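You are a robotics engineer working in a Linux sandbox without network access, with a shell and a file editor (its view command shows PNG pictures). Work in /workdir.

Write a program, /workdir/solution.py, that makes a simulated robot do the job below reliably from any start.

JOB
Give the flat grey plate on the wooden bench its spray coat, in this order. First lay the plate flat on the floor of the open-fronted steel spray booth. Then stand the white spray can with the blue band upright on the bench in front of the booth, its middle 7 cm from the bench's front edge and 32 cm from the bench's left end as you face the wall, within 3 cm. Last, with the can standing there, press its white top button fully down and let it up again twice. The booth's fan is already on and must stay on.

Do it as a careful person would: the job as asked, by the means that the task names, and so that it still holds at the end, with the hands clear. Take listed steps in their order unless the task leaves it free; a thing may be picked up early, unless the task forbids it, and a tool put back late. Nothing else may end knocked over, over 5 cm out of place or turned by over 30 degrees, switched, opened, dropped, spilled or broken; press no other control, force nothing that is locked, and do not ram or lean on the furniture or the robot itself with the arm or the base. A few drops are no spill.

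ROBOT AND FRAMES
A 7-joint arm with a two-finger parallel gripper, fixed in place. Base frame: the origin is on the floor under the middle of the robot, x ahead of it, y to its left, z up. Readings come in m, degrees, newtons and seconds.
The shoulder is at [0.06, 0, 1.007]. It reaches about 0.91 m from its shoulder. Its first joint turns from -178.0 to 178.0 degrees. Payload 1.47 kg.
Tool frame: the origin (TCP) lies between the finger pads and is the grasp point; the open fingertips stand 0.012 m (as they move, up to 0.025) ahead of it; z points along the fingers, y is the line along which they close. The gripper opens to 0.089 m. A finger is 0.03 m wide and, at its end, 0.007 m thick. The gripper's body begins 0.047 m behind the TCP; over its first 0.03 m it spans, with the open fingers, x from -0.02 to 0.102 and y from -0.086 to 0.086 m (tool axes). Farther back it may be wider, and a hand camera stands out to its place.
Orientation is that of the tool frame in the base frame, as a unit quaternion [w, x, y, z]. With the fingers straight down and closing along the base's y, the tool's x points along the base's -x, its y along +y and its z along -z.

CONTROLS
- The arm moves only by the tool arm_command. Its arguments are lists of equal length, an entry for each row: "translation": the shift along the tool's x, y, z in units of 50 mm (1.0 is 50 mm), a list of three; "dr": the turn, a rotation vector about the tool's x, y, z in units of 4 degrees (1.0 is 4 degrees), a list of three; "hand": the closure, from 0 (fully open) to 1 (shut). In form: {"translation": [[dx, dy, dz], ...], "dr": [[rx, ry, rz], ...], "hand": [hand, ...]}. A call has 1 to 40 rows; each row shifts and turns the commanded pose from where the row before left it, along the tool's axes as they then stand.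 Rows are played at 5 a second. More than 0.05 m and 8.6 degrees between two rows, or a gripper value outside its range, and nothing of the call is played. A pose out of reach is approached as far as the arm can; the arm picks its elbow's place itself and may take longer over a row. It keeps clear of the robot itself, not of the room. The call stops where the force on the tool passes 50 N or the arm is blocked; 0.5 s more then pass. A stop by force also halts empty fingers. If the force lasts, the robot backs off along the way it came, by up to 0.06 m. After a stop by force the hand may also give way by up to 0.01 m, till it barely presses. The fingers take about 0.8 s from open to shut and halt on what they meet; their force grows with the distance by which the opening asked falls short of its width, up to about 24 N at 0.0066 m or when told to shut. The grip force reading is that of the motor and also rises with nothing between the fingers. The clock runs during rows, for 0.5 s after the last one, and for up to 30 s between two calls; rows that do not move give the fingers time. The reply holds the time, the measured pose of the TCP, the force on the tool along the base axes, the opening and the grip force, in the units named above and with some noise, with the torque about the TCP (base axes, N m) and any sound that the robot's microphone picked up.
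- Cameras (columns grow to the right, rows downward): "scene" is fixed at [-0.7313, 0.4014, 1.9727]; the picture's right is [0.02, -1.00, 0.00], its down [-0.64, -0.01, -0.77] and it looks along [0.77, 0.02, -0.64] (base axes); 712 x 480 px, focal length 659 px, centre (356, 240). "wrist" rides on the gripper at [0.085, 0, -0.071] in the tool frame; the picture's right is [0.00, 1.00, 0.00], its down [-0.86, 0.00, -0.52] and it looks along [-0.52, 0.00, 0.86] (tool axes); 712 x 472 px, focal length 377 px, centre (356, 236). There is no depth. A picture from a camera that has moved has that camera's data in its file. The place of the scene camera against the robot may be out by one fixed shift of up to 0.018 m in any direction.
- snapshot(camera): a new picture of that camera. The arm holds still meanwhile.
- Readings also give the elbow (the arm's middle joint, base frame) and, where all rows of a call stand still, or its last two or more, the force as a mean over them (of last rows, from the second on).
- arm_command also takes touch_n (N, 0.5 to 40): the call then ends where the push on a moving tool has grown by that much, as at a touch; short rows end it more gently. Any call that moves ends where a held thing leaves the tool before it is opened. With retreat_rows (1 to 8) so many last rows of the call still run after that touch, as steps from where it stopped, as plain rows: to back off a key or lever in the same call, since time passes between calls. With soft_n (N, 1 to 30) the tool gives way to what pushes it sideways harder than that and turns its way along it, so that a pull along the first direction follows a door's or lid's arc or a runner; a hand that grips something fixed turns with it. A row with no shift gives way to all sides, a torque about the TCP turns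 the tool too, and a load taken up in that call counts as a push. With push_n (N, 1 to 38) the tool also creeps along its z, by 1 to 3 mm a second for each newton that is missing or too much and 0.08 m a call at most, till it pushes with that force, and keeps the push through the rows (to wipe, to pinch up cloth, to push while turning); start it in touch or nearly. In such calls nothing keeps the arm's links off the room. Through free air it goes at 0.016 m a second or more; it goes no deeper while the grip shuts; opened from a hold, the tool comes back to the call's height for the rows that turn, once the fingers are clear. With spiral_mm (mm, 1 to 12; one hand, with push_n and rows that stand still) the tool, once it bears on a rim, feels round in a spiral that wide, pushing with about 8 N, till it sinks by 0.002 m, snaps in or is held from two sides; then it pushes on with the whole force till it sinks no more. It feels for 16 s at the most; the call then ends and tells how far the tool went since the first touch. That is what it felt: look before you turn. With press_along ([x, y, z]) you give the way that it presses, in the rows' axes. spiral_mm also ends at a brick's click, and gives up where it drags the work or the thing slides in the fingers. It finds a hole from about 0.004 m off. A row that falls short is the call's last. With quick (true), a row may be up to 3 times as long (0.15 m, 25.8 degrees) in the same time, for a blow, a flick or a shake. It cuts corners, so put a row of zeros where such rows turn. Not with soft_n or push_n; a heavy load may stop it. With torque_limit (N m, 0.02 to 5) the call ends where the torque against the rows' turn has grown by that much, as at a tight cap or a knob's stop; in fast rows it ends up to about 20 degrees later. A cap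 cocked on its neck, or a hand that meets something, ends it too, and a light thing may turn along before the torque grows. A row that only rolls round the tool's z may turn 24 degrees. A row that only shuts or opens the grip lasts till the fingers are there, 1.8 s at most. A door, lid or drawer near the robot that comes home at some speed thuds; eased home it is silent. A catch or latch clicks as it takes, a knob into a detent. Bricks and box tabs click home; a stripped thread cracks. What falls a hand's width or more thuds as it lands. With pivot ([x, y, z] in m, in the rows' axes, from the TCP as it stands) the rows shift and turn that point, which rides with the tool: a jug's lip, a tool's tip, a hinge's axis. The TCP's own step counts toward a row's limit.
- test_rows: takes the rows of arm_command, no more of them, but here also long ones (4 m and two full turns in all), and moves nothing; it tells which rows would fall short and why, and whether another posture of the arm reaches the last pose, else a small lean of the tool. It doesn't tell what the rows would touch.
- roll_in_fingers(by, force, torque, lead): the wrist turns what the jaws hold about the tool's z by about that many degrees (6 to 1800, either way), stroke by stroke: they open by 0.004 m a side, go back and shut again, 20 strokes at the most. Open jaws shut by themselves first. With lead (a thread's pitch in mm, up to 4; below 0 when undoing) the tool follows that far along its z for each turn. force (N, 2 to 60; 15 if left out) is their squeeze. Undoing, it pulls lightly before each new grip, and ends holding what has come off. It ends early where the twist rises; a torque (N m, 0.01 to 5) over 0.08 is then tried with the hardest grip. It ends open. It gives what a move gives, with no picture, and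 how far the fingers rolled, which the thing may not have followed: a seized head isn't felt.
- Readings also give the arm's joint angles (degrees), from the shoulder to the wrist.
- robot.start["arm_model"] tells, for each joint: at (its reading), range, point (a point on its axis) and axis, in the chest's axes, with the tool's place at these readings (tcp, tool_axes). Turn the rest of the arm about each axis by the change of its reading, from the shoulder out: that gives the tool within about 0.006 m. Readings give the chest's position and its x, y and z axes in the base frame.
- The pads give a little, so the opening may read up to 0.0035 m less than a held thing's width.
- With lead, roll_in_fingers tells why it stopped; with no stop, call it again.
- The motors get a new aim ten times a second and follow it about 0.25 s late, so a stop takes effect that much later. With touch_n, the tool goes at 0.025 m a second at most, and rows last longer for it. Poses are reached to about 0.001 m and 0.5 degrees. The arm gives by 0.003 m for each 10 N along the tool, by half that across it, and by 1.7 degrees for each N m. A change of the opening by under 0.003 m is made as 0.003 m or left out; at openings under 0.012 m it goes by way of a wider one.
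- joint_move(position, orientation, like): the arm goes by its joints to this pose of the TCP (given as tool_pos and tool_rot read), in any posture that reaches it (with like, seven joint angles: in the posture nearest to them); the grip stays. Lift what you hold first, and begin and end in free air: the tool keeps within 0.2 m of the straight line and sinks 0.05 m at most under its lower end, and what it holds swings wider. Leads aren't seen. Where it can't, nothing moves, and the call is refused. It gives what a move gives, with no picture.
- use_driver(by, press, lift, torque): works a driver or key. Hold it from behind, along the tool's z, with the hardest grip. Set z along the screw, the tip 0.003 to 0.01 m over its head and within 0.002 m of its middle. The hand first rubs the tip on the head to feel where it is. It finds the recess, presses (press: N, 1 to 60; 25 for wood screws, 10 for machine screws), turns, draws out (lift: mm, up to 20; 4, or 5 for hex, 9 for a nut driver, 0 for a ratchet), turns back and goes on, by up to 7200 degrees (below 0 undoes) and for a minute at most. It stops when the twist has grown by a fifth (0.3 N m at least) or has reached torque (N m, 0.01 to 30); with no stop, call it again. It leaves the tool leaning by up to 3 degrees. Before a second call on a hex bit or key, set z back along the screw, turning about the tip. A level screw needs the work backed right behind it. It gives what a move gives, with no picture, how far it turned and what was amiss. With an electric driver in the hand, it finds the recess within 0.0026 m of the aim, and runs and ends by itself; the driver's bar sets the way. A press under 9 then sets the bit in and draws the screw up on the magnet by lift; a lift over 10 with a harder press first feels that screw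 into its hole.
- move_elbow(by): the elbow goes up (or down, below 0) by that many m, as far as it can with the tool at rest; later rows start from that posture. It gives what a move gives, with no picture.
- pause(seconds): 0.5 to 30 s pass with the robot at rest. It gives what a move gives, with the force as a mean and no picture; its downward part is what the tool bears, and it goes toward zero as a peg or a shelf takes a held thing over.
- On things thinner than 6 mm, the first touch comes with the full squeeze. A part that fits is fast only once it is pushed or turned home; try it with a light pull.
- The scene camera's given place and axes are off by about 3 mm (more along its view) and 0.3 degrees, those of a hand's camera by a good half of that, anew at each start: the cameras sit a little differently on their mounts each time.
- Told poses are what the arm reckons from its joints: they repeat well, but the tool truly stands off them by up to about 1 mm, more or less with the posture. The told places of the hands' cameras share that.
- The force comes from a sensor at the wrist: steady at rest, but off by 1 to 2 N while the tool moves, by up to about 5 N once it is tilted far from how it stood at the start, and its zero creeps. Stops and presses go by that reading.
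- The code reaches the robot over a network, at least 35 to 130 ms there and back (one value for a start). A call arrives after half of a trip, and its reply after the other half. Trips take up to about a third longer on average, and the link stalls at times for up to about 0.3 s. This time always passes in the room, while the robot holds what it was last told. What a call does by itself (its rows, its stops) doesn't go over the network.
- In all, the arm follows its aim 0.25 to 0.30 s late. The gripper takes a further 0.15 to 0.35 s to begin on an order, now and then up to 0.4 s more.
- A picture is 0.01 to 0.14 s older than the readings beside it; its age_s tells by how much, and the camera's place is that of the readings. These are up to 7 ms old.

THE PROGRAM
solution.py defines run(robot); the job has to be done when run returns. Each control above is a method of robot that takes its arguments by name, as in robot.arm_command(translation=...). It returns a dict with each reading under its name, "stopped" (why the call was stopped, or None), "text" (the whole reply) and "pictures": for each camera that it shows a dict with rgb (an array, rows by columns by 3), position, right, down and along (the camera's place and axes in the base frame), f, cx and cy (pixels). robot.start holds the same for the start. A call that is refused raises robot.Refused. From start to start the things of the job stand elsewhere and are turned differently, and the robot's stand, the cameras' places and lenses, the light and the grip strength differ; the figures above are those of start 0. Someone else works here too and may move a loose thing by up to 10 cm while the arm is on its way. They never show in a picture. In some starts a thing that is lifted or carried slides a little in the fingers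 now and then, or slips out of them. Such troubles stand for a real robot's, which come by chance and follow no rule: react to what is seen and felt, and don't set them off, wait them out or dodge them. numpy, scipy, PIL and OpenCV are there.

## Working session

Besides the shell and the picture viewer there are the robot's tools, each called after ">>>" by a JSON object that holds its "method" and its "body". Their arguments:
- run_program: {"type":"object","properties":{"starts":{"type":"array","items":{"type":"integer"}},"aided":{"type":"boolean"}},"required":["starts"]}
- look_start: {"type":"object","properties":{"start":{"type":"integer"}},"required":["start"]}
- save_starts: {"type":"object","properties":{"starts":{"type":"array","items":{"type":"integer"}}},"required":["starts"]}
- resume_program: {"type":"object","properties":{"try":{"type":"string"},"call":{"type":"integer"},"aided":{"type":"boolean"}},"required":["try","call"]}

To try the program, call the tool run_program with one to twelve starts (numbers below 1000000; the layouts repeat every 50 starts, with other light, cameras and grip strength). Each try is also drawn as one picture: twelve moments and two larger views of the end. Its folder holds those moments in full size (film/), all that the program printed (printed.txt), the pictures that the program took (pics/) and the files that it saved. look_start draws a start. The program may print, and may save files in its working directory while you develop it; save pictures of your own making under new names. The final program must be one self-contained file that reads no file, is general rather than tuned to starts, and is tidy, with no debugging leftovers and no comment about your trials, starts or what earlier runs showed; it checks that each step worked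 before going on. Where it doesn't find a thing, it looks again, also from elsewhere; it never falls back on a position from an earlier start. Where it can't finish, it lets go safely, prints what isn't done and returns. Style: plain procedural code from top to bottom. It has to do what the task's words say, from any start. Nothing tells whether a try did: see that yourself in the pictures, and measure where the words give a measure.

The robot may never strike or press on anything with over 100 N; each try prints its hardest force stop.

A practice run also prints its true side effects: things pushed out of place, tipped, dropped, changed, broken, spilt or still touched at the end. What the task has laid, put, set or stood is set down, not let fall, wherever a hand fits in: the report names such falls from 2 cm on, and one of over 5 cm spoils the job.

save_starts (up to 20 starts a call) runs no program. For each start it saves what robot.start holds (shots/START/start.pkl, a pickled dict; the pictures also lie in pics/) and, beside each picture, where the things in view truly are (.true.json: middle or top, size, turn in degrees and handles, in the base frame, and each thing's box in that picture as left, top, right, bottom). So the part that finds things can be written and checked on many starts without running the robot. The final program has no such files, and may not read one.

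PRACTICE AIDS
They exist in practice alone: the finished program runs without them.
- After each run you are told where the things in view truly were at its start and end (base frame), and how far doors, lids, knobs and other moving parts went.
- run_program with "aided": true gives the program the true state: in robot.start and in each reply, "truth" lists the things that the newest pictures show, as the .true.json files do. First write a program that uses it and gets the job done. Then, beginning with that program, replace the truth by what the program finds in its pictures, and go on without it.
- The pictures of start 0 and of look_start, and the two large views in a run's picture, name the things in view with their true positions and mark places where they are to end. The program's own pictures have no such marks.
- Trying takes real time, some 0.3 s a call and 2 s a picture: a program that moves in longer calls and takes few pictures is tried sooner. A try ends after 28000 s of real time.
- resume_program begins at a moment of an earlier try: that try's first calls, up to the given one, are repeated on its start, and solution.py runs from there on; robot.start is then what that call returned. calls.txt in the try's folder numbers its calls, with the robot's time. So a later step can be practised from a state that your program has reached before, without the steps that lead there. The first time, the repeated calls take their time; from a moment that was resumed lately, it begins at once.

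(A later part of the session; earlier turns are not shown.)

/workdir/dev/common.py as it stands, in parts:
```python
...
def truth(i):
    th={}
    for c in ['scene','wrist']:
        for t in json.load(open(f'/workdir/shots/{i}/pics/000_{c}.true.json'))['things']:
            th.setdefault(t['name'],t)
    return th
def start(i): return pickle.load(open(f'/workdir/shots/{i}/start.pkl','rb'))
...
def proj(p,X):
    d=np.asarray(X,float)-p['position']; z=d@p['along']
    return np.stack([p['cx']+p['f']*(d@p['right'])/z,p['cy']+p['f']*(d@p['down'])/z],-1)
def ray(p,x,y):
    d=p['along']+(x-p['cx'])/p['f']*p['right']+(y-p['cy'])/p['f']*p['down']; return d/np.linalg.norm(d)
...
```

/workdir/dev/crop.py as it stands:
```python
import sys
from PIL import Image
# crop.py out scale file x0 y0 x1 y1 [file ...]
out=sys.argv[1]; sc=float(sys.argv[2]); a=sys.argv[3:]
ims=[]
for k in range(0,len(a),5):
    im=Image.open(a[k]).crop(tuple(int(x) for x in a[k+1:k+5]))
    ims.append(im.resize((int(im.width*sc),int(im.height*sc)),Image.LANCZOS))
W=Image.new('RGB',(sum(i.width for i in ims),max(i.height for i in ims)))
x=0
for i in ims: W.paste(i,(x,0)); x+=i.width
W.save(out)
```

View /workdir/pics/c.png

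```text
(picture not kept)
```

```bash
cd /workdir/dev && cat > kin0.py <<'E'
from common import *
from scipy.spatial.transform import Rotation as Rot
def Rz(a): c,s=np.cos(a),np.sin(a); return np.array([[c,-s,0],[s,c,0],[0,0,1]])
def Rx(a): c,s=np.cos(a),np.sin(a); return np.array([[1,0,0],[0,c,-s],[0,s,c]])
OFF=[(0.06,0,1.007),(0,0,0),(0,-0.293,0),(0.0525,0,0),(0.0775,-0.3425,0),(0,0,0),(0.076,0.097,0)]
TW=[0,-1,1,1,1,1,-1]
def fk(q):
    p=np.zeros(3);R=np.eye(3);F=[]
    for k in range(7):
        p=p+R@np.array(OFF[k]); R=R@Rx(TW[k]*np.pi/2)@Rz(np.radians(q[k])); F.append((p,R))
    F.append((p+R[:,2]*0.15,R))
    return F
if __name__=='__main__':
    for i in [0,2,8,16]:
        s=start(i); F=fk(s['arm_model']['at'])
        print(F[-1][0],s['tool_pos'],F[3][0],s['elbow']); print(F[-1][1])
E
python3 kin0.py
```

```text
[0.0904 0.2874 1.1828] [0.0924, 0.307, 1.2737] [ 0.0548 -0.0414  1.3017] [0.055, -0.0409, 1.3019]
[[-0.9996 -0.0029 -0.0274]
 [ 0.0044  0.9653 -0.2613]
 [ 0.0272 -0.2613 -0.9649]]
[0.2922 0.1756 1.1671] [0.3154, 0.1886, 1.2741] [ 0.0455 -0.0358  1.3022] [0.046, -0.036, 1.302]
[[-0.973  -0.0418 -0.2272]
 [ 0.0067  0.9779 -0.2087]
 [ 0.2309 -0.2046 -0.9512]]
[0.2274 0.12   1.1295] [0.2922, 0.1313, 1.3281] [ 0.1263 -0.0857  1.2842] [0.126, -0.086, 1.2841]
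[[-0.9575 -0.2791 -0.0723]
 [-0.1489  0.6935 -0.7049]
 [ 0.2469 -0.6642 -0.7056]]
[ 0.3424 -0.0441  1.1381] [0.3992, -0.0049, 1.2741] [0.1253 0.1419 1.2604] [0.125, 0.142, 1.26]
[[-0.9394  0.2882 -0.1856]
 [ 0.1846  0.8815  0.4345]
 [ 0.2889  0.3739 -0.8813]]
```

```bash
cd /workdir/dev && cat > kin1.py <<'E'
from kin0 import *
from scipy.optimize import least_squares
for i in [0,2,4,8,9,16]:
    s=start(i); m=s['arm_model']; q=np.array(m['at'])
    def res(d):
        F=fk(q+d); return np.concatenate([(F[k][1][:,2]-np.array(m['axis'][k])) for k in range(7)]+[(F[-1][1].T-np.array(m['tool_axes'])).ravel()])
    r=least_squares(res,np.zeros(7)); F=fk(q+r.x)
    print(i,q,r.x.round(2),r.cost,F[-1][0]-s['tool_pos'],m['range'])
E
python3 kin1.py
```

```text
0 [ 83.39 -18.22   0.44  82.41   0.09 115.86 -96.14] [-0.   -0.   -0.   15.19 -0.    0.   -0.  ] 2.0000818131725104 [-0.0001 -0.0001 -0.0001] [[-175.0, 175.0], [-116.0, 118.0], [-175.0, 175.0], [-3.0, 181.0], [-175.0, 175.0], [-95.0, 178.0], [-175.0, 175.0]]
2 [  52.73  -17.16  -11.13   81.     -3.62  115.81 -139.49] [-0.    0.   -0.01 18.   -0.   -0.01 -0.  ] 2.0000248174603787 [-0.     -0.0003 -0.0002] [[-175.0, 175.0], [-116.0, 118.0], [-175.0, 175.0], [-3.0, 181.0], [-175.0, 175.0], [-95.0, 178.0], [-175.0, 175.0]]
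4 [  40.65   -8.96    1.34   66.44    0.23  122.49 -137.85] [-0.01 -0.   -0.01 47.13  0.   -0.01 -0.02] 1.9999649184368007 [ 0.0001  0.     -0.0001] [[-175.0, 175.0], [-116.0, 118.0], [-175.0, 175.0], [-3.0, 181.0], [-175.0, 175.0], [-95.0, 178.0], [-175.0, 175.0]]
8 [ 110.62  -28.59  -37.4    66.3   -24.15  134.38 -120.65] [ 0.02 -0.03  0.03 47.4  -0.03  0.03  0.02] 2.0000468940024336 [-0.0003 -0.0001 -0.0001] [[-175.0, 175.0], [-116.0, 118.0], [-175.0, 175.0], [-3.0, 181.0], [-175.0, 175.0], [-95.0, 178.0], [-175.0, 175.0]]
9 [-91.49 -40.68  32.11  86.05  25.67 126.97 130.29] [-0.01 -0.    0.02  7.9   0.   -0.01  0.01] 1.9999389117343442 [ 0.0002 -0.0002 -0.0002] [[-175.0, 175.0], [-116.0, 118.0], [-175.0, 175.0], [-3.0, 181.0], [-175.0, 175.0], [-95.0, 178.0], [-175.0, 175.0]]
16 [-100.36  -37.75   47.51   74.14   34.87  127.84  143.54] [-0.03 -0.06 -0.04 31.71  0.06  0.04 -0.03] 2.00004246761208 [-0.0002  0.0002 -0.0002] [[-175.0, 175.0], [-116.0, 118.0], [-175.0, 175.0], [-3.0, 181.0], [-175.0, 175.0], [-95.0, 178.0], [-175.0, 175.0]]
```

```bash
cd /workdir/dev && cat > sph.py <<'E'
from kin0 import *
import cv2,sys
# link index (0..6, 7 = tool), centre in link frame, radius
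S=[(1,(0,0,0.05),0.07),(1,(0,-0.09,0.05),0.06),(1,(0,-0.17,0),0.055),
   (2,(0,0,-0.07),0.058),(2,(0.0525,0,0),0.06),(3,(0,0,0.06),0.062),
   (3,(0.06,-0.06,0.045),0.058),(3,(0.0775,-0.13,0),0.055),(4,(0,0,-0.16),0.052),(4,(0,0.03,-0.11),0.05),(4,(0,0.05,-0.055),0.045),(4,(0,0.055,0),0.048),
   (5,(0,0,0),0.052),(5,(0.04,0,0),0.055),(5,(0.076,0,0),0.052),(5,(0.076,0.05,0),0.048),(6,(0,0,-0.01),0.052),
   (7,(0,0,-0.12),0.046),(7,(0,0.025,-0.075),0.036),(7,(0,-0.025,-0.075),0.036),(7,(0,0.062,-0.055),0.026),(7,(0,-0.062,-0.055),0.026),
   (7,(0.09,0,-0.08),0.026),(7,(0.06,0,-0.11),0.018),(7,(-0.045,0,-0.10),0.026),(7,(0,0.05,-0.012),0.018),(7,(0,-0.05,-0.012),0.018)]
def draw(p,q,sc=1):
    q=np.array(q,float); q[3]=180-q[3]; F=fk(q)
    img=cv2.resize(p['rgb'],None,fx=sc,fy=sc,interpolation=cv2.INTER_CUBIC)
    for k,c,r in S:
        X=F[k][0]+F[k][1]@np.array(c); z=(X-p['position'])@p['along']
        if z>0.05:
            x=proj(p,X)*sc; cv2.circle(img,(int(x[0]),int(x[1])),int(r*p['f']/z*sc),[(255,0,0),(0,160,0),(0,0,255),(255,0,255),(0,200,200),(255,0,0),(0,160,0),(0,100,255)][k],1,cv2.LINE_AA)
    return img
if __name__=='__main__':
    ims=[draw(start(int(a))['pictures']['scene'],start(int(a))['joint angles']) for a in sys.argv[1:]]
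    W=np.vstack([np.hstack(ims[k:k+2]) for k in range(0,len(ims),2)])
    cv2.imwrite('../pics/c.png',W[...,::-1])
E
python3 sph.py 0 2 15 21 17 11
```

```text
(no output)
```

View /workdir/pics/c.png

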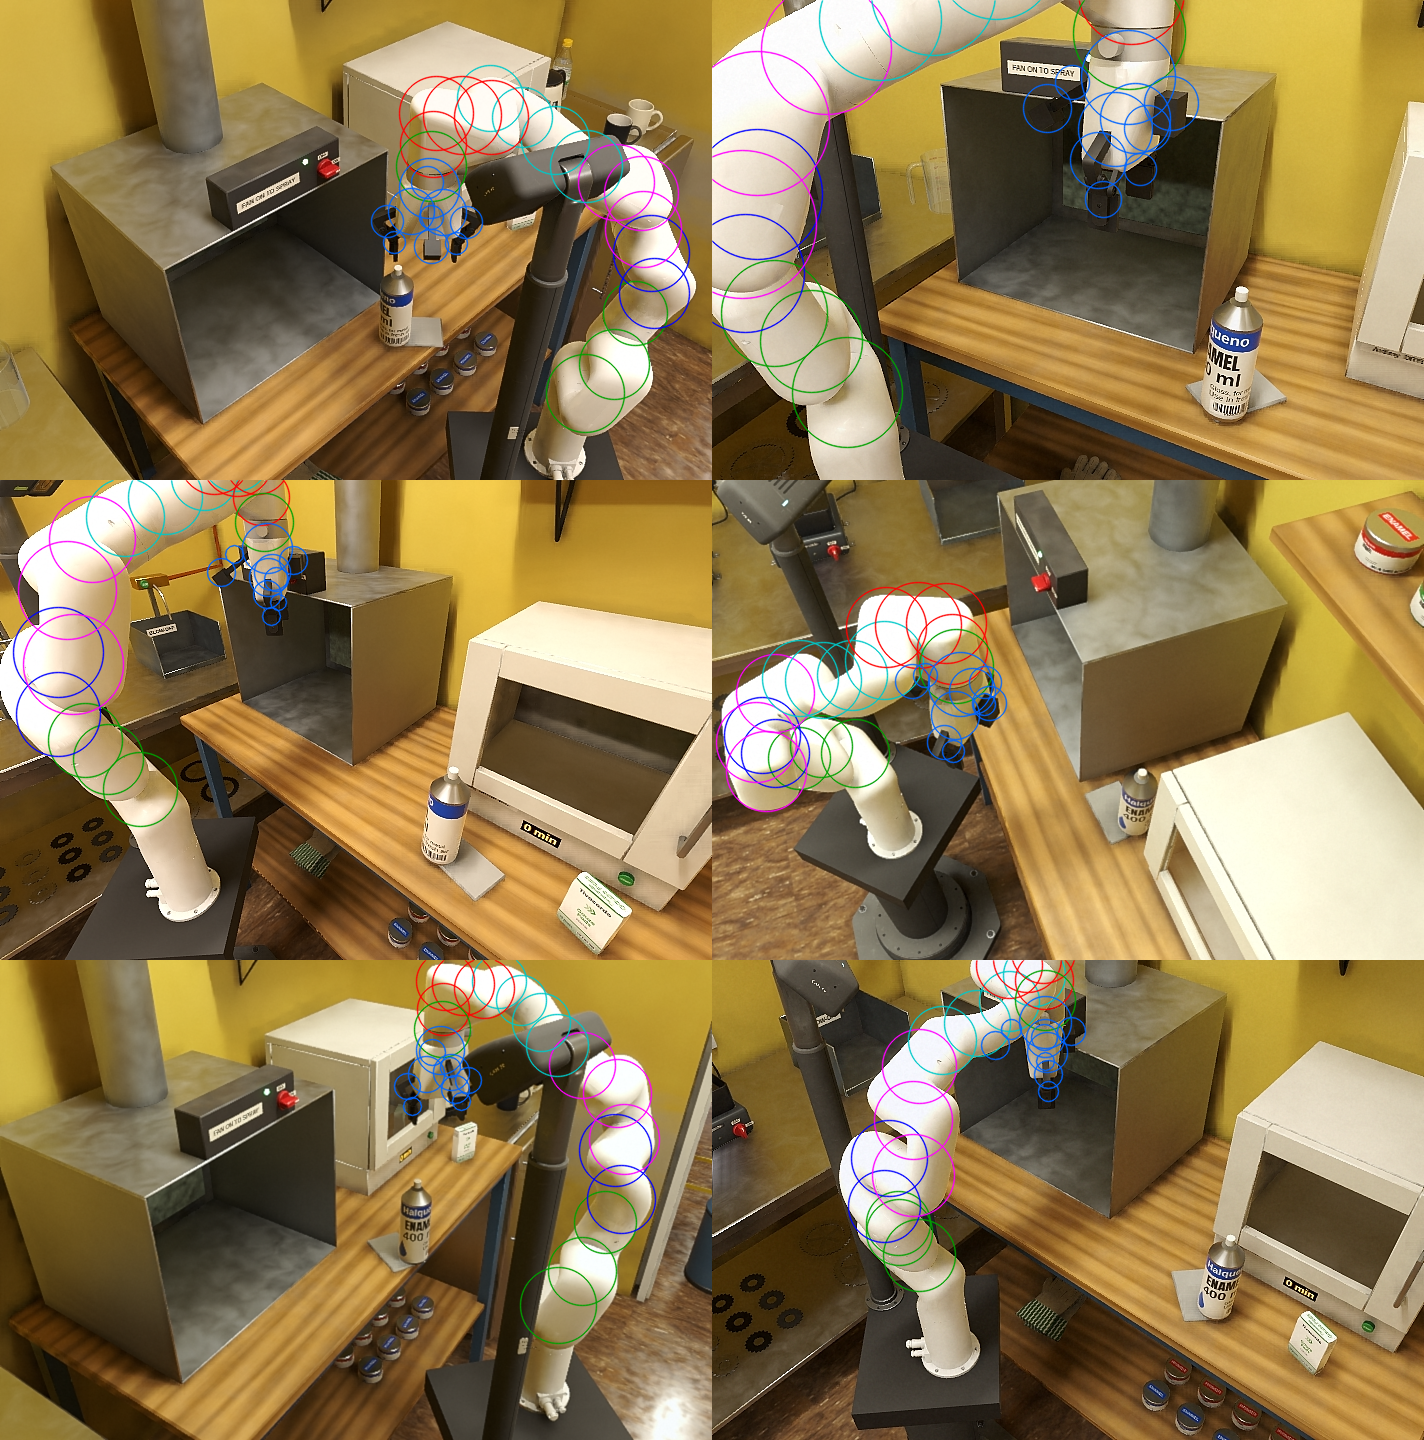

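```bash
cd /workdir/dev && sed -i 's/(4,(0,0.03,-0.11),0.05),(4,(0,0.05,-0.055),0.045),(4,(0,0.055,0),0.048)/(4,(0,-0.03,-0.11),0.048),(4,(0,-0.05,-0.055),0.042),(4,(0,-0.05,0),0.048)/' sph.py && cat > xbase.py <<'E'
import numpy as np, pickle
from scipy.spatial.transform import Rotation as Rot
np.set_printoptions(precision=4,suppress=True,linewidth=160)
class G: pass
LOG=[]
def note(r,tag=''):
    G.last=r
    print(tag,r['clock'],r['tool_pos'],r['joint angles'],'F',r['wrist_force'],'M',r['moment'],'gap',r['finger_gap'],r['finger_force'],r['stopped'],list(r.get('pictures',{})))
    LOG.append((tag,r)); return r
def pose():
    r=G.last; w,x,y,z=r['tool_rot']; return np.array(r['tool_pos']),Rot.from_quat([x,y,z,w]).as_matrix()
def rows(p0,R0,p1,R1,step,turn):
    rv=Rot.from_matrix(R0.T@R1).as_rotvec()
    n=max(1,int(np.ceil(max(np.linalg.norm(p1-p0)/step,np.degrees(np.linalg.norm(rv))/turn))))
    T=[];D=[]
    for k in range(n):
        R=R0@Rot.from_rotvec(rv*k/n).as_matrix()
        T.append((R.T@(p1-p0)/n/0.05).tolist()); D.append((np.degrees(rv)/n/4).tolist())
    return T,D
def go(p,R,hand,step=0.03,turn=6,tag='',**kw):
    p0,R0=pose(); T,D=rows(p0,R0,np.array(p),R,step,turn)
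    for k in range(0,len(T),40):
        r=note(G.robot.arm_command(translation=T[k:k+40],dr=D[k:k+40],hand=[hand]*len(T[k:k+40]),**kw),tag)
        if r['stopped']: break
    return r
def setup(robot):
    G.robot=robot; note(robot.start,'start')
    th={t['name']:t for t in robot.start['truth']} if isinstance(robot.start['truth'],list) else robot.start['truth']
    G.th=th
    b=th['spray booth floor']; a=np.radians(b['yaw']); G.a=a
    G.B=Rot.from_rotvec([0,0,a]).as_matrix(); G.o=np.array([b['top'][0],b['top'][1],0.9])-G.B@[0.32,0.36,0]
def W(p): return G.o+G.B@np.array(p,float)
def L(p): return G.B.T@(np.array(p)-G.o)
def tool(yaw,lean):
    """camera side points to bench yaw; fingers lean that way"""
    return G.B@Rot.from_euler('ZYX',[yaw,-lean,180],degrees=True).as_matrix()
def snap(c,tag=''):
    r=G.robot.snapshot(camera=c); LOG.append((tag+c,r)); return r
def save(): pickle.dump(LOG,open('log.pkl','wb'))
E
cat xbase.py > ../solution.py; cat >> ../solution.py <<'E'
def run(robot):
    setup(robot)
    print(robot.start['truth'])
    p,R=pose(); sh=L([0.06,0,1.007]); print(sh,L(p))
    cur=np.degrees(np.arctan2(*(G.B.T@R[:,0])[[1,0]])); print('yaw',cur)
    q7=G.last['joint angles'][6]
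    l=L(p); l[1]=-0.02
    go(W(l),R,0,tag='back')
    print(G.last['text'])
    goal=90+360*np.round((cur+q7-90)/360)
    for k in (1,2,3):
        go(W(l),tool(cur+(goal-cur)*k/3,0),0,tag='roll')
    snap('scene');snap('wrist')
    go(W([0.5,0.06,0.30]),tool(90,0),0,tag='a')
    go(W([0.33,0.06,0.25]),tool(90,0),0,tag='b')
    go(W([0.33,0.06,0.04]),tool(90,0),0,tag='c'); snap('scene');snap('wrist')
    go(W([0.33,0.15,0.04]),tool(90,10),0,tag='d'); snap('scene');snap('wrist')
    go(W([0.33,0.25,0.04]),tool(90,10),0,tag='e')
    go(W([0.33,0.35,0.04]),tool(90,10),0,tag='f'); snap('scene');snap('wrist')
    go(W([0.33,0.35,0.0]),tool(90,10),0,tag='touch',touch_n=4); print(G.last['text'],L(G.last['tool_pos']))
    go(W([0.33,0.35,0.04]),tool(90,10),0,tag='f')
    go(W([0.33,0.08,0.04]),tool(90,0),0,tag='g')
    go(W([0.33,0.08,0.0]),tool(90,0),0,tag='touch',touch_n=4); print(G.last['text'],L(G.last['tool_pos']))
    go(W([0.33,0.08,0.13]),tool(90,0),0,tag='g')
    go(W([0.32,0.07,0.13]),tool(120,45),0,tag='h'); snap('scene');snap('wrist')
    go(W([0.32,0.07,0.13]),tool(120,60),0,tag='i'); snap('scene');snap('wrist')
    go(W([0.12,0.09,0.13]),tool(140,60),0,tag='j'); snap('scene');snap('wrist')
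    go(W([0.32,0.07,0.13]),tool(160,60),0,tag='k'); snap('scene');snap('wrist')
    go(W([0.50,0.09,0.13]),tool(90,60),0,tag='l'); snap('scene');snap('wrist')
    go(W([0.60,0.09,0.13]),tool(40,60),0,tag='m'); snap('scene');snap('wrist')
    print(G.last['text'])
    save()
E
```

```text
(no output)
```

>>> {"method": "run_program", "body": {"starts": [15], "aided": true}}

```text
start 15: the program ran to its end; ended at 44 s after 41 calls; force stops 0; side effects: none; picture: runs/003_start15/film.png
truly, at the start (base frame, m): primed frame badge middle [0.622, -0.072, 0.904], turned 121.0 degrees; spray booth floor top [0.382, 0.523, 0.904], turned -45.0 degrees; blue spray paint can middle [0.582, -0.05, 1.0], turned -149.0 degrees; paint bench top top [0.576, 0.251, 0.9], turned 45.0 degrees; spray can button middle [0.582, -0.05, 1.104], slid to -0.0 (shut 0.0, open 0.004); spray booth fan switch middle [0.303, 0.331, 1.34], turned to 90.0 degrees (shut 0.0, open 90.0)
truly, at the end (base frame, m): primed frame badge middle [0.622, -0.072, 0.904], turned 121.0 degrees; spray booth floor top [0.382, 0.523, 0.904], turned -45.0 degrees; blue spray paint can middle [0.582, -0.05, 1.0], turned -149.0 degrees; paint bench top top [0.576, 0.251, 0.9], turned 45.0 degrees; spray can button middle [0.582, -0.05, 1.104], slid to -0.0 (shut 0.0, open 0.004); spray booth fan switch middle [0.303, 0.331, 1.34], turned to 90.0 degrees (shut 0.0, open 90.0)
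truly, parts that move: spray can button slides from 0 (shut) to 4 (open) mm: -0 at the start, -0 to -0 on the way, -0 at the end; spray booth fan switch turns from 0 (shut) to 90 (open) degrees: 90 at the start, 90 to 90 on the way, 90 at the end
, 0.04, 0.01] gap 0.0888 0.0 None []
touch 26.5 [0.1914, 0.3177, 0.9125] [11.0, -33.8, 52.7, 145.0, 30.2, 61.2, -2.5] F [0.4, -0.9, 1.6] M [0.08, 0.1, 0.02] gap 0.0888 0.2 stopped in row 2: the force on the tool changed by as much as was asked; the commanded pose now lies on the row's line, as far along as the tool got []
clock: 26.5
tool_pos: [0.1914, 0.3177, 0.9125]
tool_rot: [0.002, 0.924, 0.383, -0.003]
wrist_force: [0.4, -0.9, 1.6]
moment: [0.08, 0.1, 0.02]
finger_gap: 0.0888
finger_force: 0.2
joint angles: [11.0, -33.8, 52.7, 145.0, 30.2, 61.2, -2.5]
elbow: [-0.082, 0.015, 1.2681]
joints allow a turn about the tool's z of: [0.0, -190.0]
chest position: [-0.0001, 0.0, 1.0072]
chest axes: [[1.0, 0.0, 0.0], [0.0, 1.0, 0.0], [0.0, 0.0, 1.0]]
stopped in row 2: the force on the tool changed by as much as was asked; the commanded pose now lies on the row's line, as far along as the tool got [0.3304 0.0801 0.0125]
g 27.9 [0.1905, 0.3177, 1.0298] [12.8, -38.4, 41.8, 130.5, 24.7, 80.8, -1.3] F [0.5, -0.1, 0.0] M [0.02, 0.07, 0.0] gap 0.0888 0.0 None []
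h 30.4 [0.1776, 0.3184, 1.0304] [42.7, -67.1, 24.7, 167.6, 52.6, 40.8, -42.9] F [0.7, -0.3, 0.5] M [0.0, 0.08, 0.08] gap 0.0888 0.0 None []
i 33.7 [0.1762, 0.3183, 1.0298] [93.2, -78.4, -43.8, 176.9, -77.6, 25.7, 39.5] F [0.6, 0.2, 0.2] M [-0.02, 0.03, 0.07] gap 0.0888 0.0 None []
j 36.1 [0.049, 0.4737, 1.0307] [141.5, -37.8, -57.5, 146.2, -114.7, 12.5, 85.6] F [0.4, 0.1, 0.3] M [-0.03, 0.01, 0.07] gap 0.0888 0.1 None []
k 38.5 [0.1777, 0.3168, 1.0295] [101.8, -26.8, -67.9, 142.3, -130.8, -48.6, 65.0] F [1.0, 0.3, 0.4] M [-0.03, 0.03, 0.13] gap 0.0888 0.0 None []
l 41.7 [0.3172, 0.2041, 1.0295] [29.8, -50.0, -17.8, 161.2, -132.9, -20.6, 108.9] F [0.7, 0.1, 0.4] M [-0.03, 0.05, 0.04] gap 0.0888 0.1 None []
m 44.0 [0.3674, 0.1563, 1.0303] [-14.8, -60.1, 25.1, 158.9, -122.4, -24.7, 138.8] F [0.3, -0.1, 0.1] M [0.01, 0.02, 0.0] gap 0.0888 0.1 None []
clock: 44.0
tool_pos: [0.3674, 0.1563, 1.0303]
tool_rot: [-0.046, 0.862, 0.077, 0.499]
wrist_force: [0.3, -0.1, 0.1]
moment: [0.01, 0.02, 0.0]
finger_gap: 0.0888
finger_force: 0.1
joint angles: [-14.8, -60.1, 25.1, 158.9, -122.4, -24.7, 138.8]
elbow: [-0.1568, 0.0802, 1.194]
out of reach, approached as far as the arm can: row 7 (row 7: the arm would meet the robot's body; short by 0.009 m and 4.0 degrees)
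joints allow a turn about the tool's z of: [0.0, -360.0]
chest position: [-0.0001, 0.0, 1.0072]
chest axes: [[1.0, 0.0, 0.0], [0.0, 1.0, 0.0001], [0.0, -0.0001, 1.0]]
```

```bash
cd /workdir && ls runs/003_start15 runs/003_start15/pics | head -70; cut -c1-330 runs/003_start15/printed.txt | head -60; head -20 runs/003_start15/calls.txt
```

```text
runs/003_start15:
calls.txt
film
film.png
log.pkl
pics
printed.txt
solution.py

runs/003_start15/pics:
000_scene.json
000_scene.png
000_wrist.json
000_wrist.png
006_scene.json
006_scene.png
007_wrist.json
007_wrist.png
012_scene.json
012_scene.png
013_wrist.json
013_wrist.png
015_scene.json
015_scene.png
016_wrist.json
016_wrist.png
019_scene.json
019_scene.png
020_wrist.json
020_wrist.png
029_scene.json
029_scene.png
030_wrist.json
030_wrist.png
032_scene.json
032_scene.png
033_wrist.json
033_wrist.png
035_scene.json
035_scene.png
036_wrist.json
036_wrist.png
038_scene.json
038_scene.png
039_wrist.json
039_wrist.png
041_scene.json
041_scene.png
042_wrist.json
042_wrist.png
044_scene.json
044_scene.png
045_wrist.json
045_wrist.png
start 0.0 [0.2844, 0.2303, 1.2739] [45.2, -15.9, 0.4, 80.4, 0.1, 115.6, -134.3] F [0.0, 0.0, 0.0] M [0.0, 0.0, 0.0] gap 0.0888 0.1 None ['scene', 'wrist']
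[{'name': 'primed frame badge', 'centre': [0.622, -0.072, 0.904], 'size': [0.13, 0.085, 0.008], 'yaw': 121.0, 'tilt': 0, 'foot_top_z': [0.9, 0.908]}, {'name': 'spray booth floor', 'top': [0.382, 0.523, 0.904], 'size': [0.28, 0.2], 'yaw': -45.0}, {'name': 'blue spray paint can', 'centre': [0.582, -0.05, 1.0], 'size': [0.066, 0.06
[ 0.4621 -0.2375  0.107 ] [0.458  0.084  0.3739]
yaw -135.0
back 1.4 [0.2109, 0.1573, 1.2731] [45.3, -33.0, 0.4, 92.9, 0.2, 120.1, -134.2] F [0.8, 0.2, 0.1] M [0.0, 0.11, 0.0] gap 0.0888 0.0 None []
clock: 1.4
tool_pos: [0.2109, 0.1573, 1.2731]
tool_rot: [0.0, 0.0, 1.0, 0.0]
wrist_force: [0.8, 0.2, 0.1]
moment: [0.0, 0.11, 0.0]
finger_gap: 0.0888
finger_force: 0.0
joint angles: [45.3, -33.0, 0.4, 92.9, 0.2, 120.1, -134.2]
elbow: [-0.021, -0.082, 1.2809]
joints allow a turn about the tool's z of: [180.0, -120.0]
chest position: [-0.0001, 0.0, 1.0072]
chest axes: [[1.0, 0.0, 0.0], [0.0, 1.0, 0.0], [0.0, 0.0, 1.0]]
roll 3.6 [0.2106, 0.1562, 1.2745] [31.4, -33.4, 6.5, 92.6, 4.1, 120.6, -96.1] F [0.1, 0.1, 0.1] M [-0.01, 0.01, 0.0] gap 0.0888 0.1 None []
roll 5.9 [0.2111, 0.1572, 1.2741] [17.2, -34.5, 12.5, 92.3, 8.3, 121.5, -57.8] F [0.0, -0.2, 0.3] M [0.02, 0.01, 0.0] gap 0.0888 0.0 None []
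roll 8.1 [0.2103, 0.1566, 1.2738] [1.0, -37.3, 18.4, 92.0, 13.2, 123.2, -22.2] F [0.3, 0.2, 0.0] M [-0.03, 0.04, 0.0] gap 0.0888 0.0 None []
a 9.8 [0.2978, 0.1831, 1.1995] [-0.2, -31.7, 22.4, 103.9, 12.2, 105.4, -22.5] F [0.5, 0.2, 0.2] M [-0.03, 0.08, 0.01] gap 0.0888 0.2 None []
b 11.7 [0.1764, 0.3039, 1.1491] [3.8, -41.2, 38.8, 110.8, 24.7, 102.1, -4.4] F [0.4, 0.5, 0.2] M [-0.06, 0.06, 0.01] gap 0.0888 0.1 None []
c 13.8 [0.1767, 0.3032, 0.9398] [14.1, -41.6, 48.1, 145.3, 31.7, 68.7, -3.8] F [0.3, -0.1, 0.3] M [0.01, 0.04, 0.0] gap 0.0888 0.1 None []
d 15.5 [0.2417, 0.3682, 0.9407] [7.3, -27.6, 54.0, 139.5, 26.2, 50.5, -0.7] F [0.3, -0.1, 0.3] M [0.02, 0.03, 0.01] gap 0.0888 0.1 None []
e 17.5 [0.3106, 0.4382, 0.9401] [-13.6, 7.6, 76.7, 121.9, -14.3, 47.6, 26.2] F [0.3, 0.2, 0.4] M [-0.03, 0.05, 0.01] gap 0.0888 0.2 None []
f 19.0 [0.3818, 0.5086, 0.9398] [12.5, 31.2, 56.6, 97.2, -34.2, 58.8, 34.2] F [0.0, 0.1, 0.3] M [-0.01, 0.01, 0.0] gap 0.0888 0.1 None []
touch 21.1 [0.3815, 0.5093, 0.9186] [13.1, 32.2, 55.1, 99.2, -35.7, 55.6, 35.6] F [0.4, -0.2, 0.9] M [0.04, 0.08, 0.01] gap 0.0888 0.5 stopped in row 2: the force on the tool changed by as much as was asked; the commanded pose now lies on the row's line, as far along as the tool got []
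clock: 21.1
tool_pos: [0.3815, 0.5093, 0.9186]
tool_rot: [-0.034, 0.92, 0.381, 0.083]
wrist_force: [0.4, -0.2, 0.9]
moment: [0.04, 0.08, 0.01]
finger_gap: 0.0888
finger_force: 0.5
joint angles: [13.1, 32.2, 55.1, 99.2, -35.7, 55.6, 35.6]
elbow: [0.227, 0.0831, 1.2391]
joints allow a turn about the tool's z of: [150.0, -220.0]
chest position: [-0.0001, 0.0, 1.0072]
chest axes: [[1.0, 0.0, 0.0], [0.0, 1.0, 0.0], [0.0, 0.0, 1.0]]
stopped in row 2: the force on the tool changed by as much as was asked; the commanded pose now lies on the row's line, as far along as the tool got [0.3293 0.35   0.0186]
f 21.9 [0.3824, 0.5079, 0.9398] [12.5, 30.7, 56.1, 97.5, -33.7, 58.3, 34.1] F [0.3, 0.2, 0.2] M [-0.02, 0.05, 0.01] gap 0.0888 0.1 None []
g 24.3 [0.1908, 0.3182, 0.9408] [11.8, -36.7, 49.5, 142.4, 29.9, 66.3, -2.9] F [0.2, 0.1, 0.1] M [-0.02, 0.04, 0.01] gap 0.0888 0.0 None []
touch 26.5 [0.1914, 0.3177, 0.9125] [11.0, -33.8, 52.7, 145.0, 30.2, 61.2, -2.5] F [0.4, -0.9, 1.6] M [0.08, 0.1, 0.02] gap 0.0888 0.2 stopped in row 2: the force on the tool changed by as much as was asked; the commanded pose now lies on the row's line, as far along as the tool got []
clock: 26.5
tool_pos: [0.1914, 0.3177, 0.9125]
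tool_rot: [0.002, 0.924, 0.383, -0.003]
wrist_force: [0.4, -0.9, 1.6]
moment: [0.08, 0.1, 0.02]
finger_gap: 0.0888
finger_force: 0.2
joint angles: [11.0, -33.8, 52.7, 145.0, 30.2, 61.2, -2.5]
elbow: [-0.082, 0.015, 1.2681]
joints allow a turn about the tool's z of: [0.0, -190.0]
chest position: [-0.0001, 0.0, 1.0072]
chest axes: [[1.0, 0.0, 0.0], [0.0, 1.0, 0.0], [0.0, 0.0, 1.0]]
stopped in row 2: the force on the tool changed by as much as was asked; the commanded pose now lies on the row's line, as far along as the tool got [0.3304 0.0801 0.0125]
g 27.9 [0.1905, 0.3177, 1.0298] [12.8, -38.4, 41.8, 130.5, 24.7, 80.8, -1.3] F [0.5, -0.1, 0.0] M [0.02, 0.07, 0.0] gap 0.0888 0.0 None []
h 30.4 [0.1776, 0.3184, 1.0304] [42.7, -67.1, 24.7, 167.6, 52.6, 40.8, -42.9] F [0.7, -0.3, 0.5] M [0.0, 0.08, 0.08] gap 0.0888 0.0 None []
i 33.7 [0.1762, 0.3183, 1.0298] [93.2, -78.4, -43.8, 176.9, -77.6, 25.7, 39.5] F [0.6, 0.2, 0.2] M [-0.02, 0.03, 0.07] gap 0.0888 0.0 None []
j 36.1 [0.049, 0.4737, 1.0307] [141.5, -37.8, -57.5, 146.2, -114.7, 12.5, 85.6] F [0.4, 0.1, 0.3] M [-0.03, 0.01, 0.07] gap 0.0888 0.1 None []
1 1.4 s arm_command
2 3.6 s arm_command
3 5.9 s arm_command
4 8.1 s arm_command
5 8.2 s snapshot
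6 8.4 s snapshot
7 9.8 s arm_command
8 11.7 s arm_command
9 13.8 s arm_command
10 13.9 s snapshot
11 14.1 s snapshot
12 15.5 s arm_command
13 15.6 s snapshot
14 15.7 s snapshot
15 17.5 s arm_command
16 19.0 s arm_command
17 19.1 s snapshot
18 19.2 s snapshot
19 21.1 s arm_command
20 21.9 s arm_command
```

View /workdir/runs/003_start15/film.png

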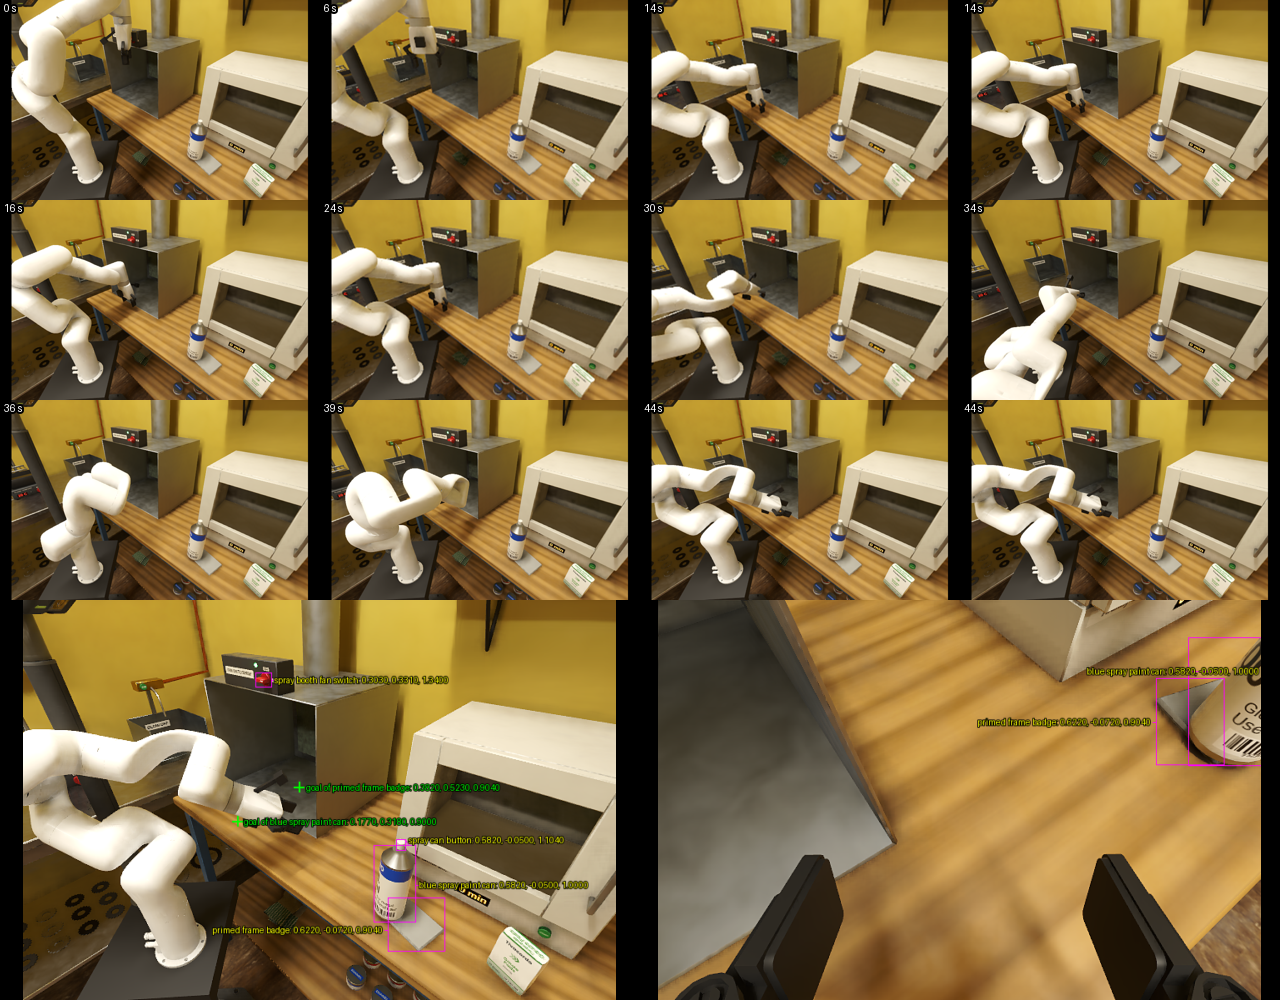

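```bash
cd /workdir/dev && cat > emu.py <<'E'
from kin0 import *
L=pickle.load(open('../runs/003_start15/log.pkl','rb'))
L=[(t,r) for t,r in L if 'joint angles' in r]
def Q(r): q=np.array(r['joint angles'],float); q[3]=180-q[3]; return q
def P(r):
    w,x,y,z=r['tool_rot']; return np.array(r['tool_pos']),Rot.from_quat([x,y,z,w]).as_matrix()
def track(q,p1,R1,Wt=np.ones(7),n=30):
    F=fk(q); p0,R0=F[-1]; rv=Rot.from_matrix(R0.T@R1).as_rotvec()
    for k in range(1,n+1):
        p=p0+(p1-p0)*k/n; R=R0@Rot.from_rotvec(rv*k/n).as_matrix()
        for it in range(2):
            F=fk(q); e=np.concatenate([p-F[-1][0],Rot.from_matrix(R@F[-1][1].T).as_rotvec()])
            J=np.array([np.concatenate([np.cross(F[j][1][:,2],F[-1][0]-F[j][0]),F[j][1][:,2]]) for j in range(7)]).T
            q=q+np.degrees(Wt*(J.T@np.linalg.solve((J*Wt)@J.T+1e-5*np.eye(6),e)))
    return q
prev=L[0][1]
for t,r in L[1:]:
    if np.abs(Q(r)-Q(prev)).max()>1:
        q=track(Q(prev),*P(r)); print(t,Q(r).round(0),(q-Q(r)).round(0),np.linalg.norm(fk(q)[3][0]-fk(Q(r))[3][0]).round(3))
    prev=r
E
python3 emu.py
cat > canov.py <<'E'
from common import *
import cv2,sys
PROF=[(0.0,0.031),(0.004,0.033),(0.124,0.033),(0.150,0.033),(0.156,0.033),(0.184,0.013),(0.188,0.008),(0.204,0.008)]
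ims=[]
for a in sys.argv[1:]:
    i=int(a[1:]); c={'s':'scene','w':'wrist'}[a[0]]
    p=start(i)['pictures'][c]; t=truth(i)['blue spray paint can']; C=np.array(t['centre']); C[2]=t['foot_top_z'][0]
    x=proj(p,C+[0,0,0.1]); sc=4; x0,y0=int(x[0]-55),int(x[1]-100)
    M=np.array([[sc,0,-x0*sc+(sc-1)/2],[0,sc,-y0*sc+(sc-1)/2]],float); img=cv2.warpAffine(p['rgb'],M,(440,800),flags=cv2.INTER_CUBIC)
    an=np.linspace(0,2*np.pi,60)
    for h,r in PROF:
        X=C+np.stack([r*np.cos(an),r*np.sin(an),h+0*an],1)
        for q in (proj(p,X)-[x0,y0])*sc: cv2.circle(img,(int(q[0]),int(q[1])),1,(255,0,0),-1)
    ims.append(img)
cv2.imwrite('../pics/c.png',np.hstack(ims)[...,::-1])
E
python3 canov.py s1 s2 w6 w5
```

```text
back [  45.  -33.    0.   87.    0.  120. -134.] [-0.  0.  0. -0.  0. -0. -0.] 0.0
roll [ 31. -33.   6.  87.   4. 121. -96.] [-0. -0.  0.  0.  0.  0. -0.] 0.001
roll [ 17. -34.  12.  88.   8. 122. -58.] [-1.  0.  0.  0.  0.  0. -0.] 0.002
roll [  1. -37.  18.  88.  13. 123. -22.] [ 1.  0. -0. -0. -0. -0.  1.] 0.003
a [ -0. -32.  22.  76.  12. 105. -22.] [-1. -0.  0.  0.  0.  0. -0.] 0.002
b [  4. -41.  39.  69.  25. 102.  -4.] [ 0.  0. -0. -0. -0. -0.  0.] 0.002
c [ 14. -42.  48.  35.  32.  69.  -4.] [-7. -5.  4.  1.  5.  4. -5.] 0.036
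d [  7. -28.  54.  40.  26.  50.  -1.] [-4. -3.  3.  0.  4.  1. -3.] 0.016
e [-14.   8.  77.  58. -14.  48.  26.] [ 1. -1. -1. -0.  1. -0. -1.] 0.004
f [ 12.  31.  57.  83. -34.  59.  34.] [-0.  0.  1.  0. -0.  0.  0.] 0.002
touch [ 13.  32.  55.  81. -36.  56.  36.] [-0.  0.  0. -0. -0.  0.  0.] 0.001
f [ 12.  31.  56.  82. -34.  58.  34.] [-0.  0.  0. -0. -0.  0. -0.] 0.001
g [ 12. -37.  50.  38.  30.  66.  -3.] [-1. -1.  1.  0.  1.  0. -1.] 0.005
touch [ 11. -34.  53.  35.  30.  61.  -2.] [-0. -0.  0.  0.  0.  0. -0.] 0.001
g [ 13. -38.  42.  50.  25.  81.  -1.] [-1. -0.  1.  0.  0.  0. -1.] 0.004
h [ 43. -67.  25.  12.  53.  41. -43.] [ 0. -0. -0. -0. -0. -0.  0.] 0.001
i [ 93. -78. -44.   3. -78.  26.  40.] [-37.   8.  70.  -1. 150.  -5. -94.] 0.232
j [ 142.  -38.  -58.   34. -115.   12.   86.] [-0.  0.  0.  0. -0. -1.  0.] 0.002
k [ 102.  -27.  -68.   38. -131.  -49.   65.] [ 0. -0. -0.  0. -0.  0.  0.] 0.0
l [  30.  -50.  -18.   19. -133.  -21.  109.] [-1.  0.  0. -0.  1. -0. -1.] 0.002
m [ -15.  -60.   25.   21. -122.  -25.  139.] [ 1.  0. -0.  0. -2.  1.  2.] 0.004
```

View /workdir/pics/c.png

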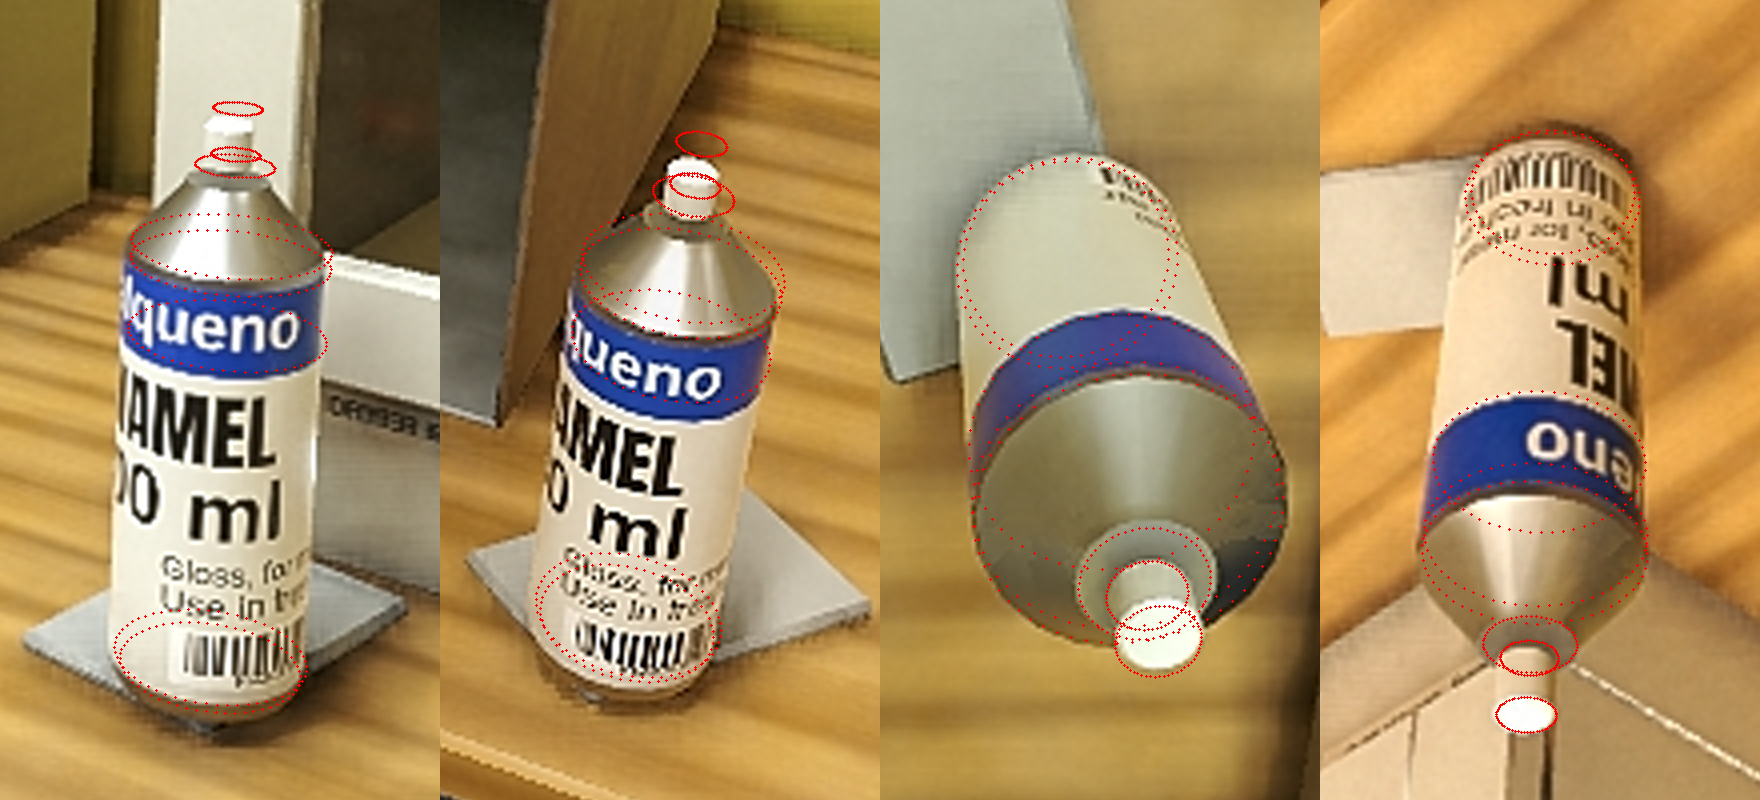

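```bash
cd /workdir/dev && python3 - <<'E'
from common import *
def trib(obs):
    A=np.zeros((3,3));b=np.zeros(3)
    for i,c,x,y in obs:
        p=start(i)['pictures'][c]; d=ray(p,x,y); M=np.eye(3)-np.outer(d,d); A+=M; b+=M@p['position']
    return np.linalg.solve(A,b)
print('mast foot',trib([(8,'scene',107,343),(12,'scene',117,347),(11,'scene',172,337),(4,'scene',46,376)]))
print('mast collar',trib([(0,'scene',546,275),(17,'scene',551,203),(13,'scene',622,115),(11,'scene',100,92),(16,'scene',697,232)]))
L=pickle.load(open('../runs/003_start15/log.pkl','rb'))
for t,r in L[5:7]: print(t,{k:v for k,v in r.items() if k!='pictures'})
E
python3 crop.py ../pics/c.png 3 ../shots/16/pics/000_scene.png 250 20 540 290 ../shots/8/pics/000_scene.png 450 180 712 480
```

```text
mast foot [-0.1037  0.1472  0.7564]
mast collar [-0.095   0.1655  1.3923]
scene {'stopped': None, 'text': 'taken', 'taken': '', 'truth': [{'name': 'primed frame badge', 'centre': [0.622, -0.072, 0.904], 'size': [0.13, 0.085, 0.008], 'yaw': 121.0, 'tilt': 0, 'foot_top_z': [0.9, 0.908]}, {'name': 'spray booth floor', 'top': [0.382, 0.523, 0.904], 'size': [0.28, 0.2], 'yaw': -45.0}, {'name': 'blue spray paint can', 'centre': [0.582, -0.05, 1.0], 'size': [0.066, 0.066, 0.184], 'yaw': -149.0, 'tilt': 0, 'foot_top_z': [0.908, 1.092]}, {'name': 'paint bench top', 'top': [0.576, 0.251, 0.9], 'size': [0.57, 1.26], 'yaw': 45.0}, {'name': 'spray can button', 'centre': [0.582, -0.05, 1.104], 'handles': [[0.582, -0.05, 1.112]], 'moves': 'slides', 'axis': [0.0, 0.0, -1.0], 'now': -0.0, 'shut_open': [0.0, 0.004]}, {'name': 'spray booth fan switch', 'centre': [0.303, 0.331, 1.34], 'handles': [[0.298, 0.327, 1.34]], 'moves': 'turns', 'axis': [0.71, 0.71, 0.0], 'pivot': [0.311, 0.339, 1.34], 'now': 90.0, 'shut_open': [0.0, 90.0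]}]}
wrist {'stopped': None, 'text': 'taken', 'taken': '', 'truth': [{'name': 'primed frame badge', 'centre': [0.622, -0.072, 0.904], 'size': [0.13, 0.085, 0.008], 'yaw': 121.0, 'tilt': 0, 'foot_top_z': [0.9, 0.908]}, {'name': 'spray booth floor', 'top': [0.382, 0.523, 0.904], 'size': [0.28, 0.2], 'yaw': -45.0}, {'name': 'blue spray paint can', 'centre': [0.582, -0.05, 1.0], 'size': [0.066, 0.066, 0.184], 'yaw': -149.0, 'tilt': 0, 'foot_top_z': [0.908, 1.092]}, {'name': 'paint bench top', 'top': [0.576, 0.251, 0.9], 'size': [0.57, 1.26], 'yaw': 45.0}, {'name': 'spray can button', 'centre': [0.582, -0.05, 1.104], 'handles': [[0.582, -0.05, 1.112]], 'moves': 'slides', 'axis': [0.0, 0.0, -1.0], 'now': -0.0, 'shut_open': [0.0, 0.004]}, {'name': 'spray booth fan switch', 'centre': [0.303, 0.331, 1.34], 'handles': [[0.298, 0.327, 1.34]], 'moves': 'turns', 'axis': [0.71, 0.71, 0.0], 'pivot': [0.311, 0.339, 1.34], 'now': 90.0, 'shut_open': [0.0, 90.0]}]}
```

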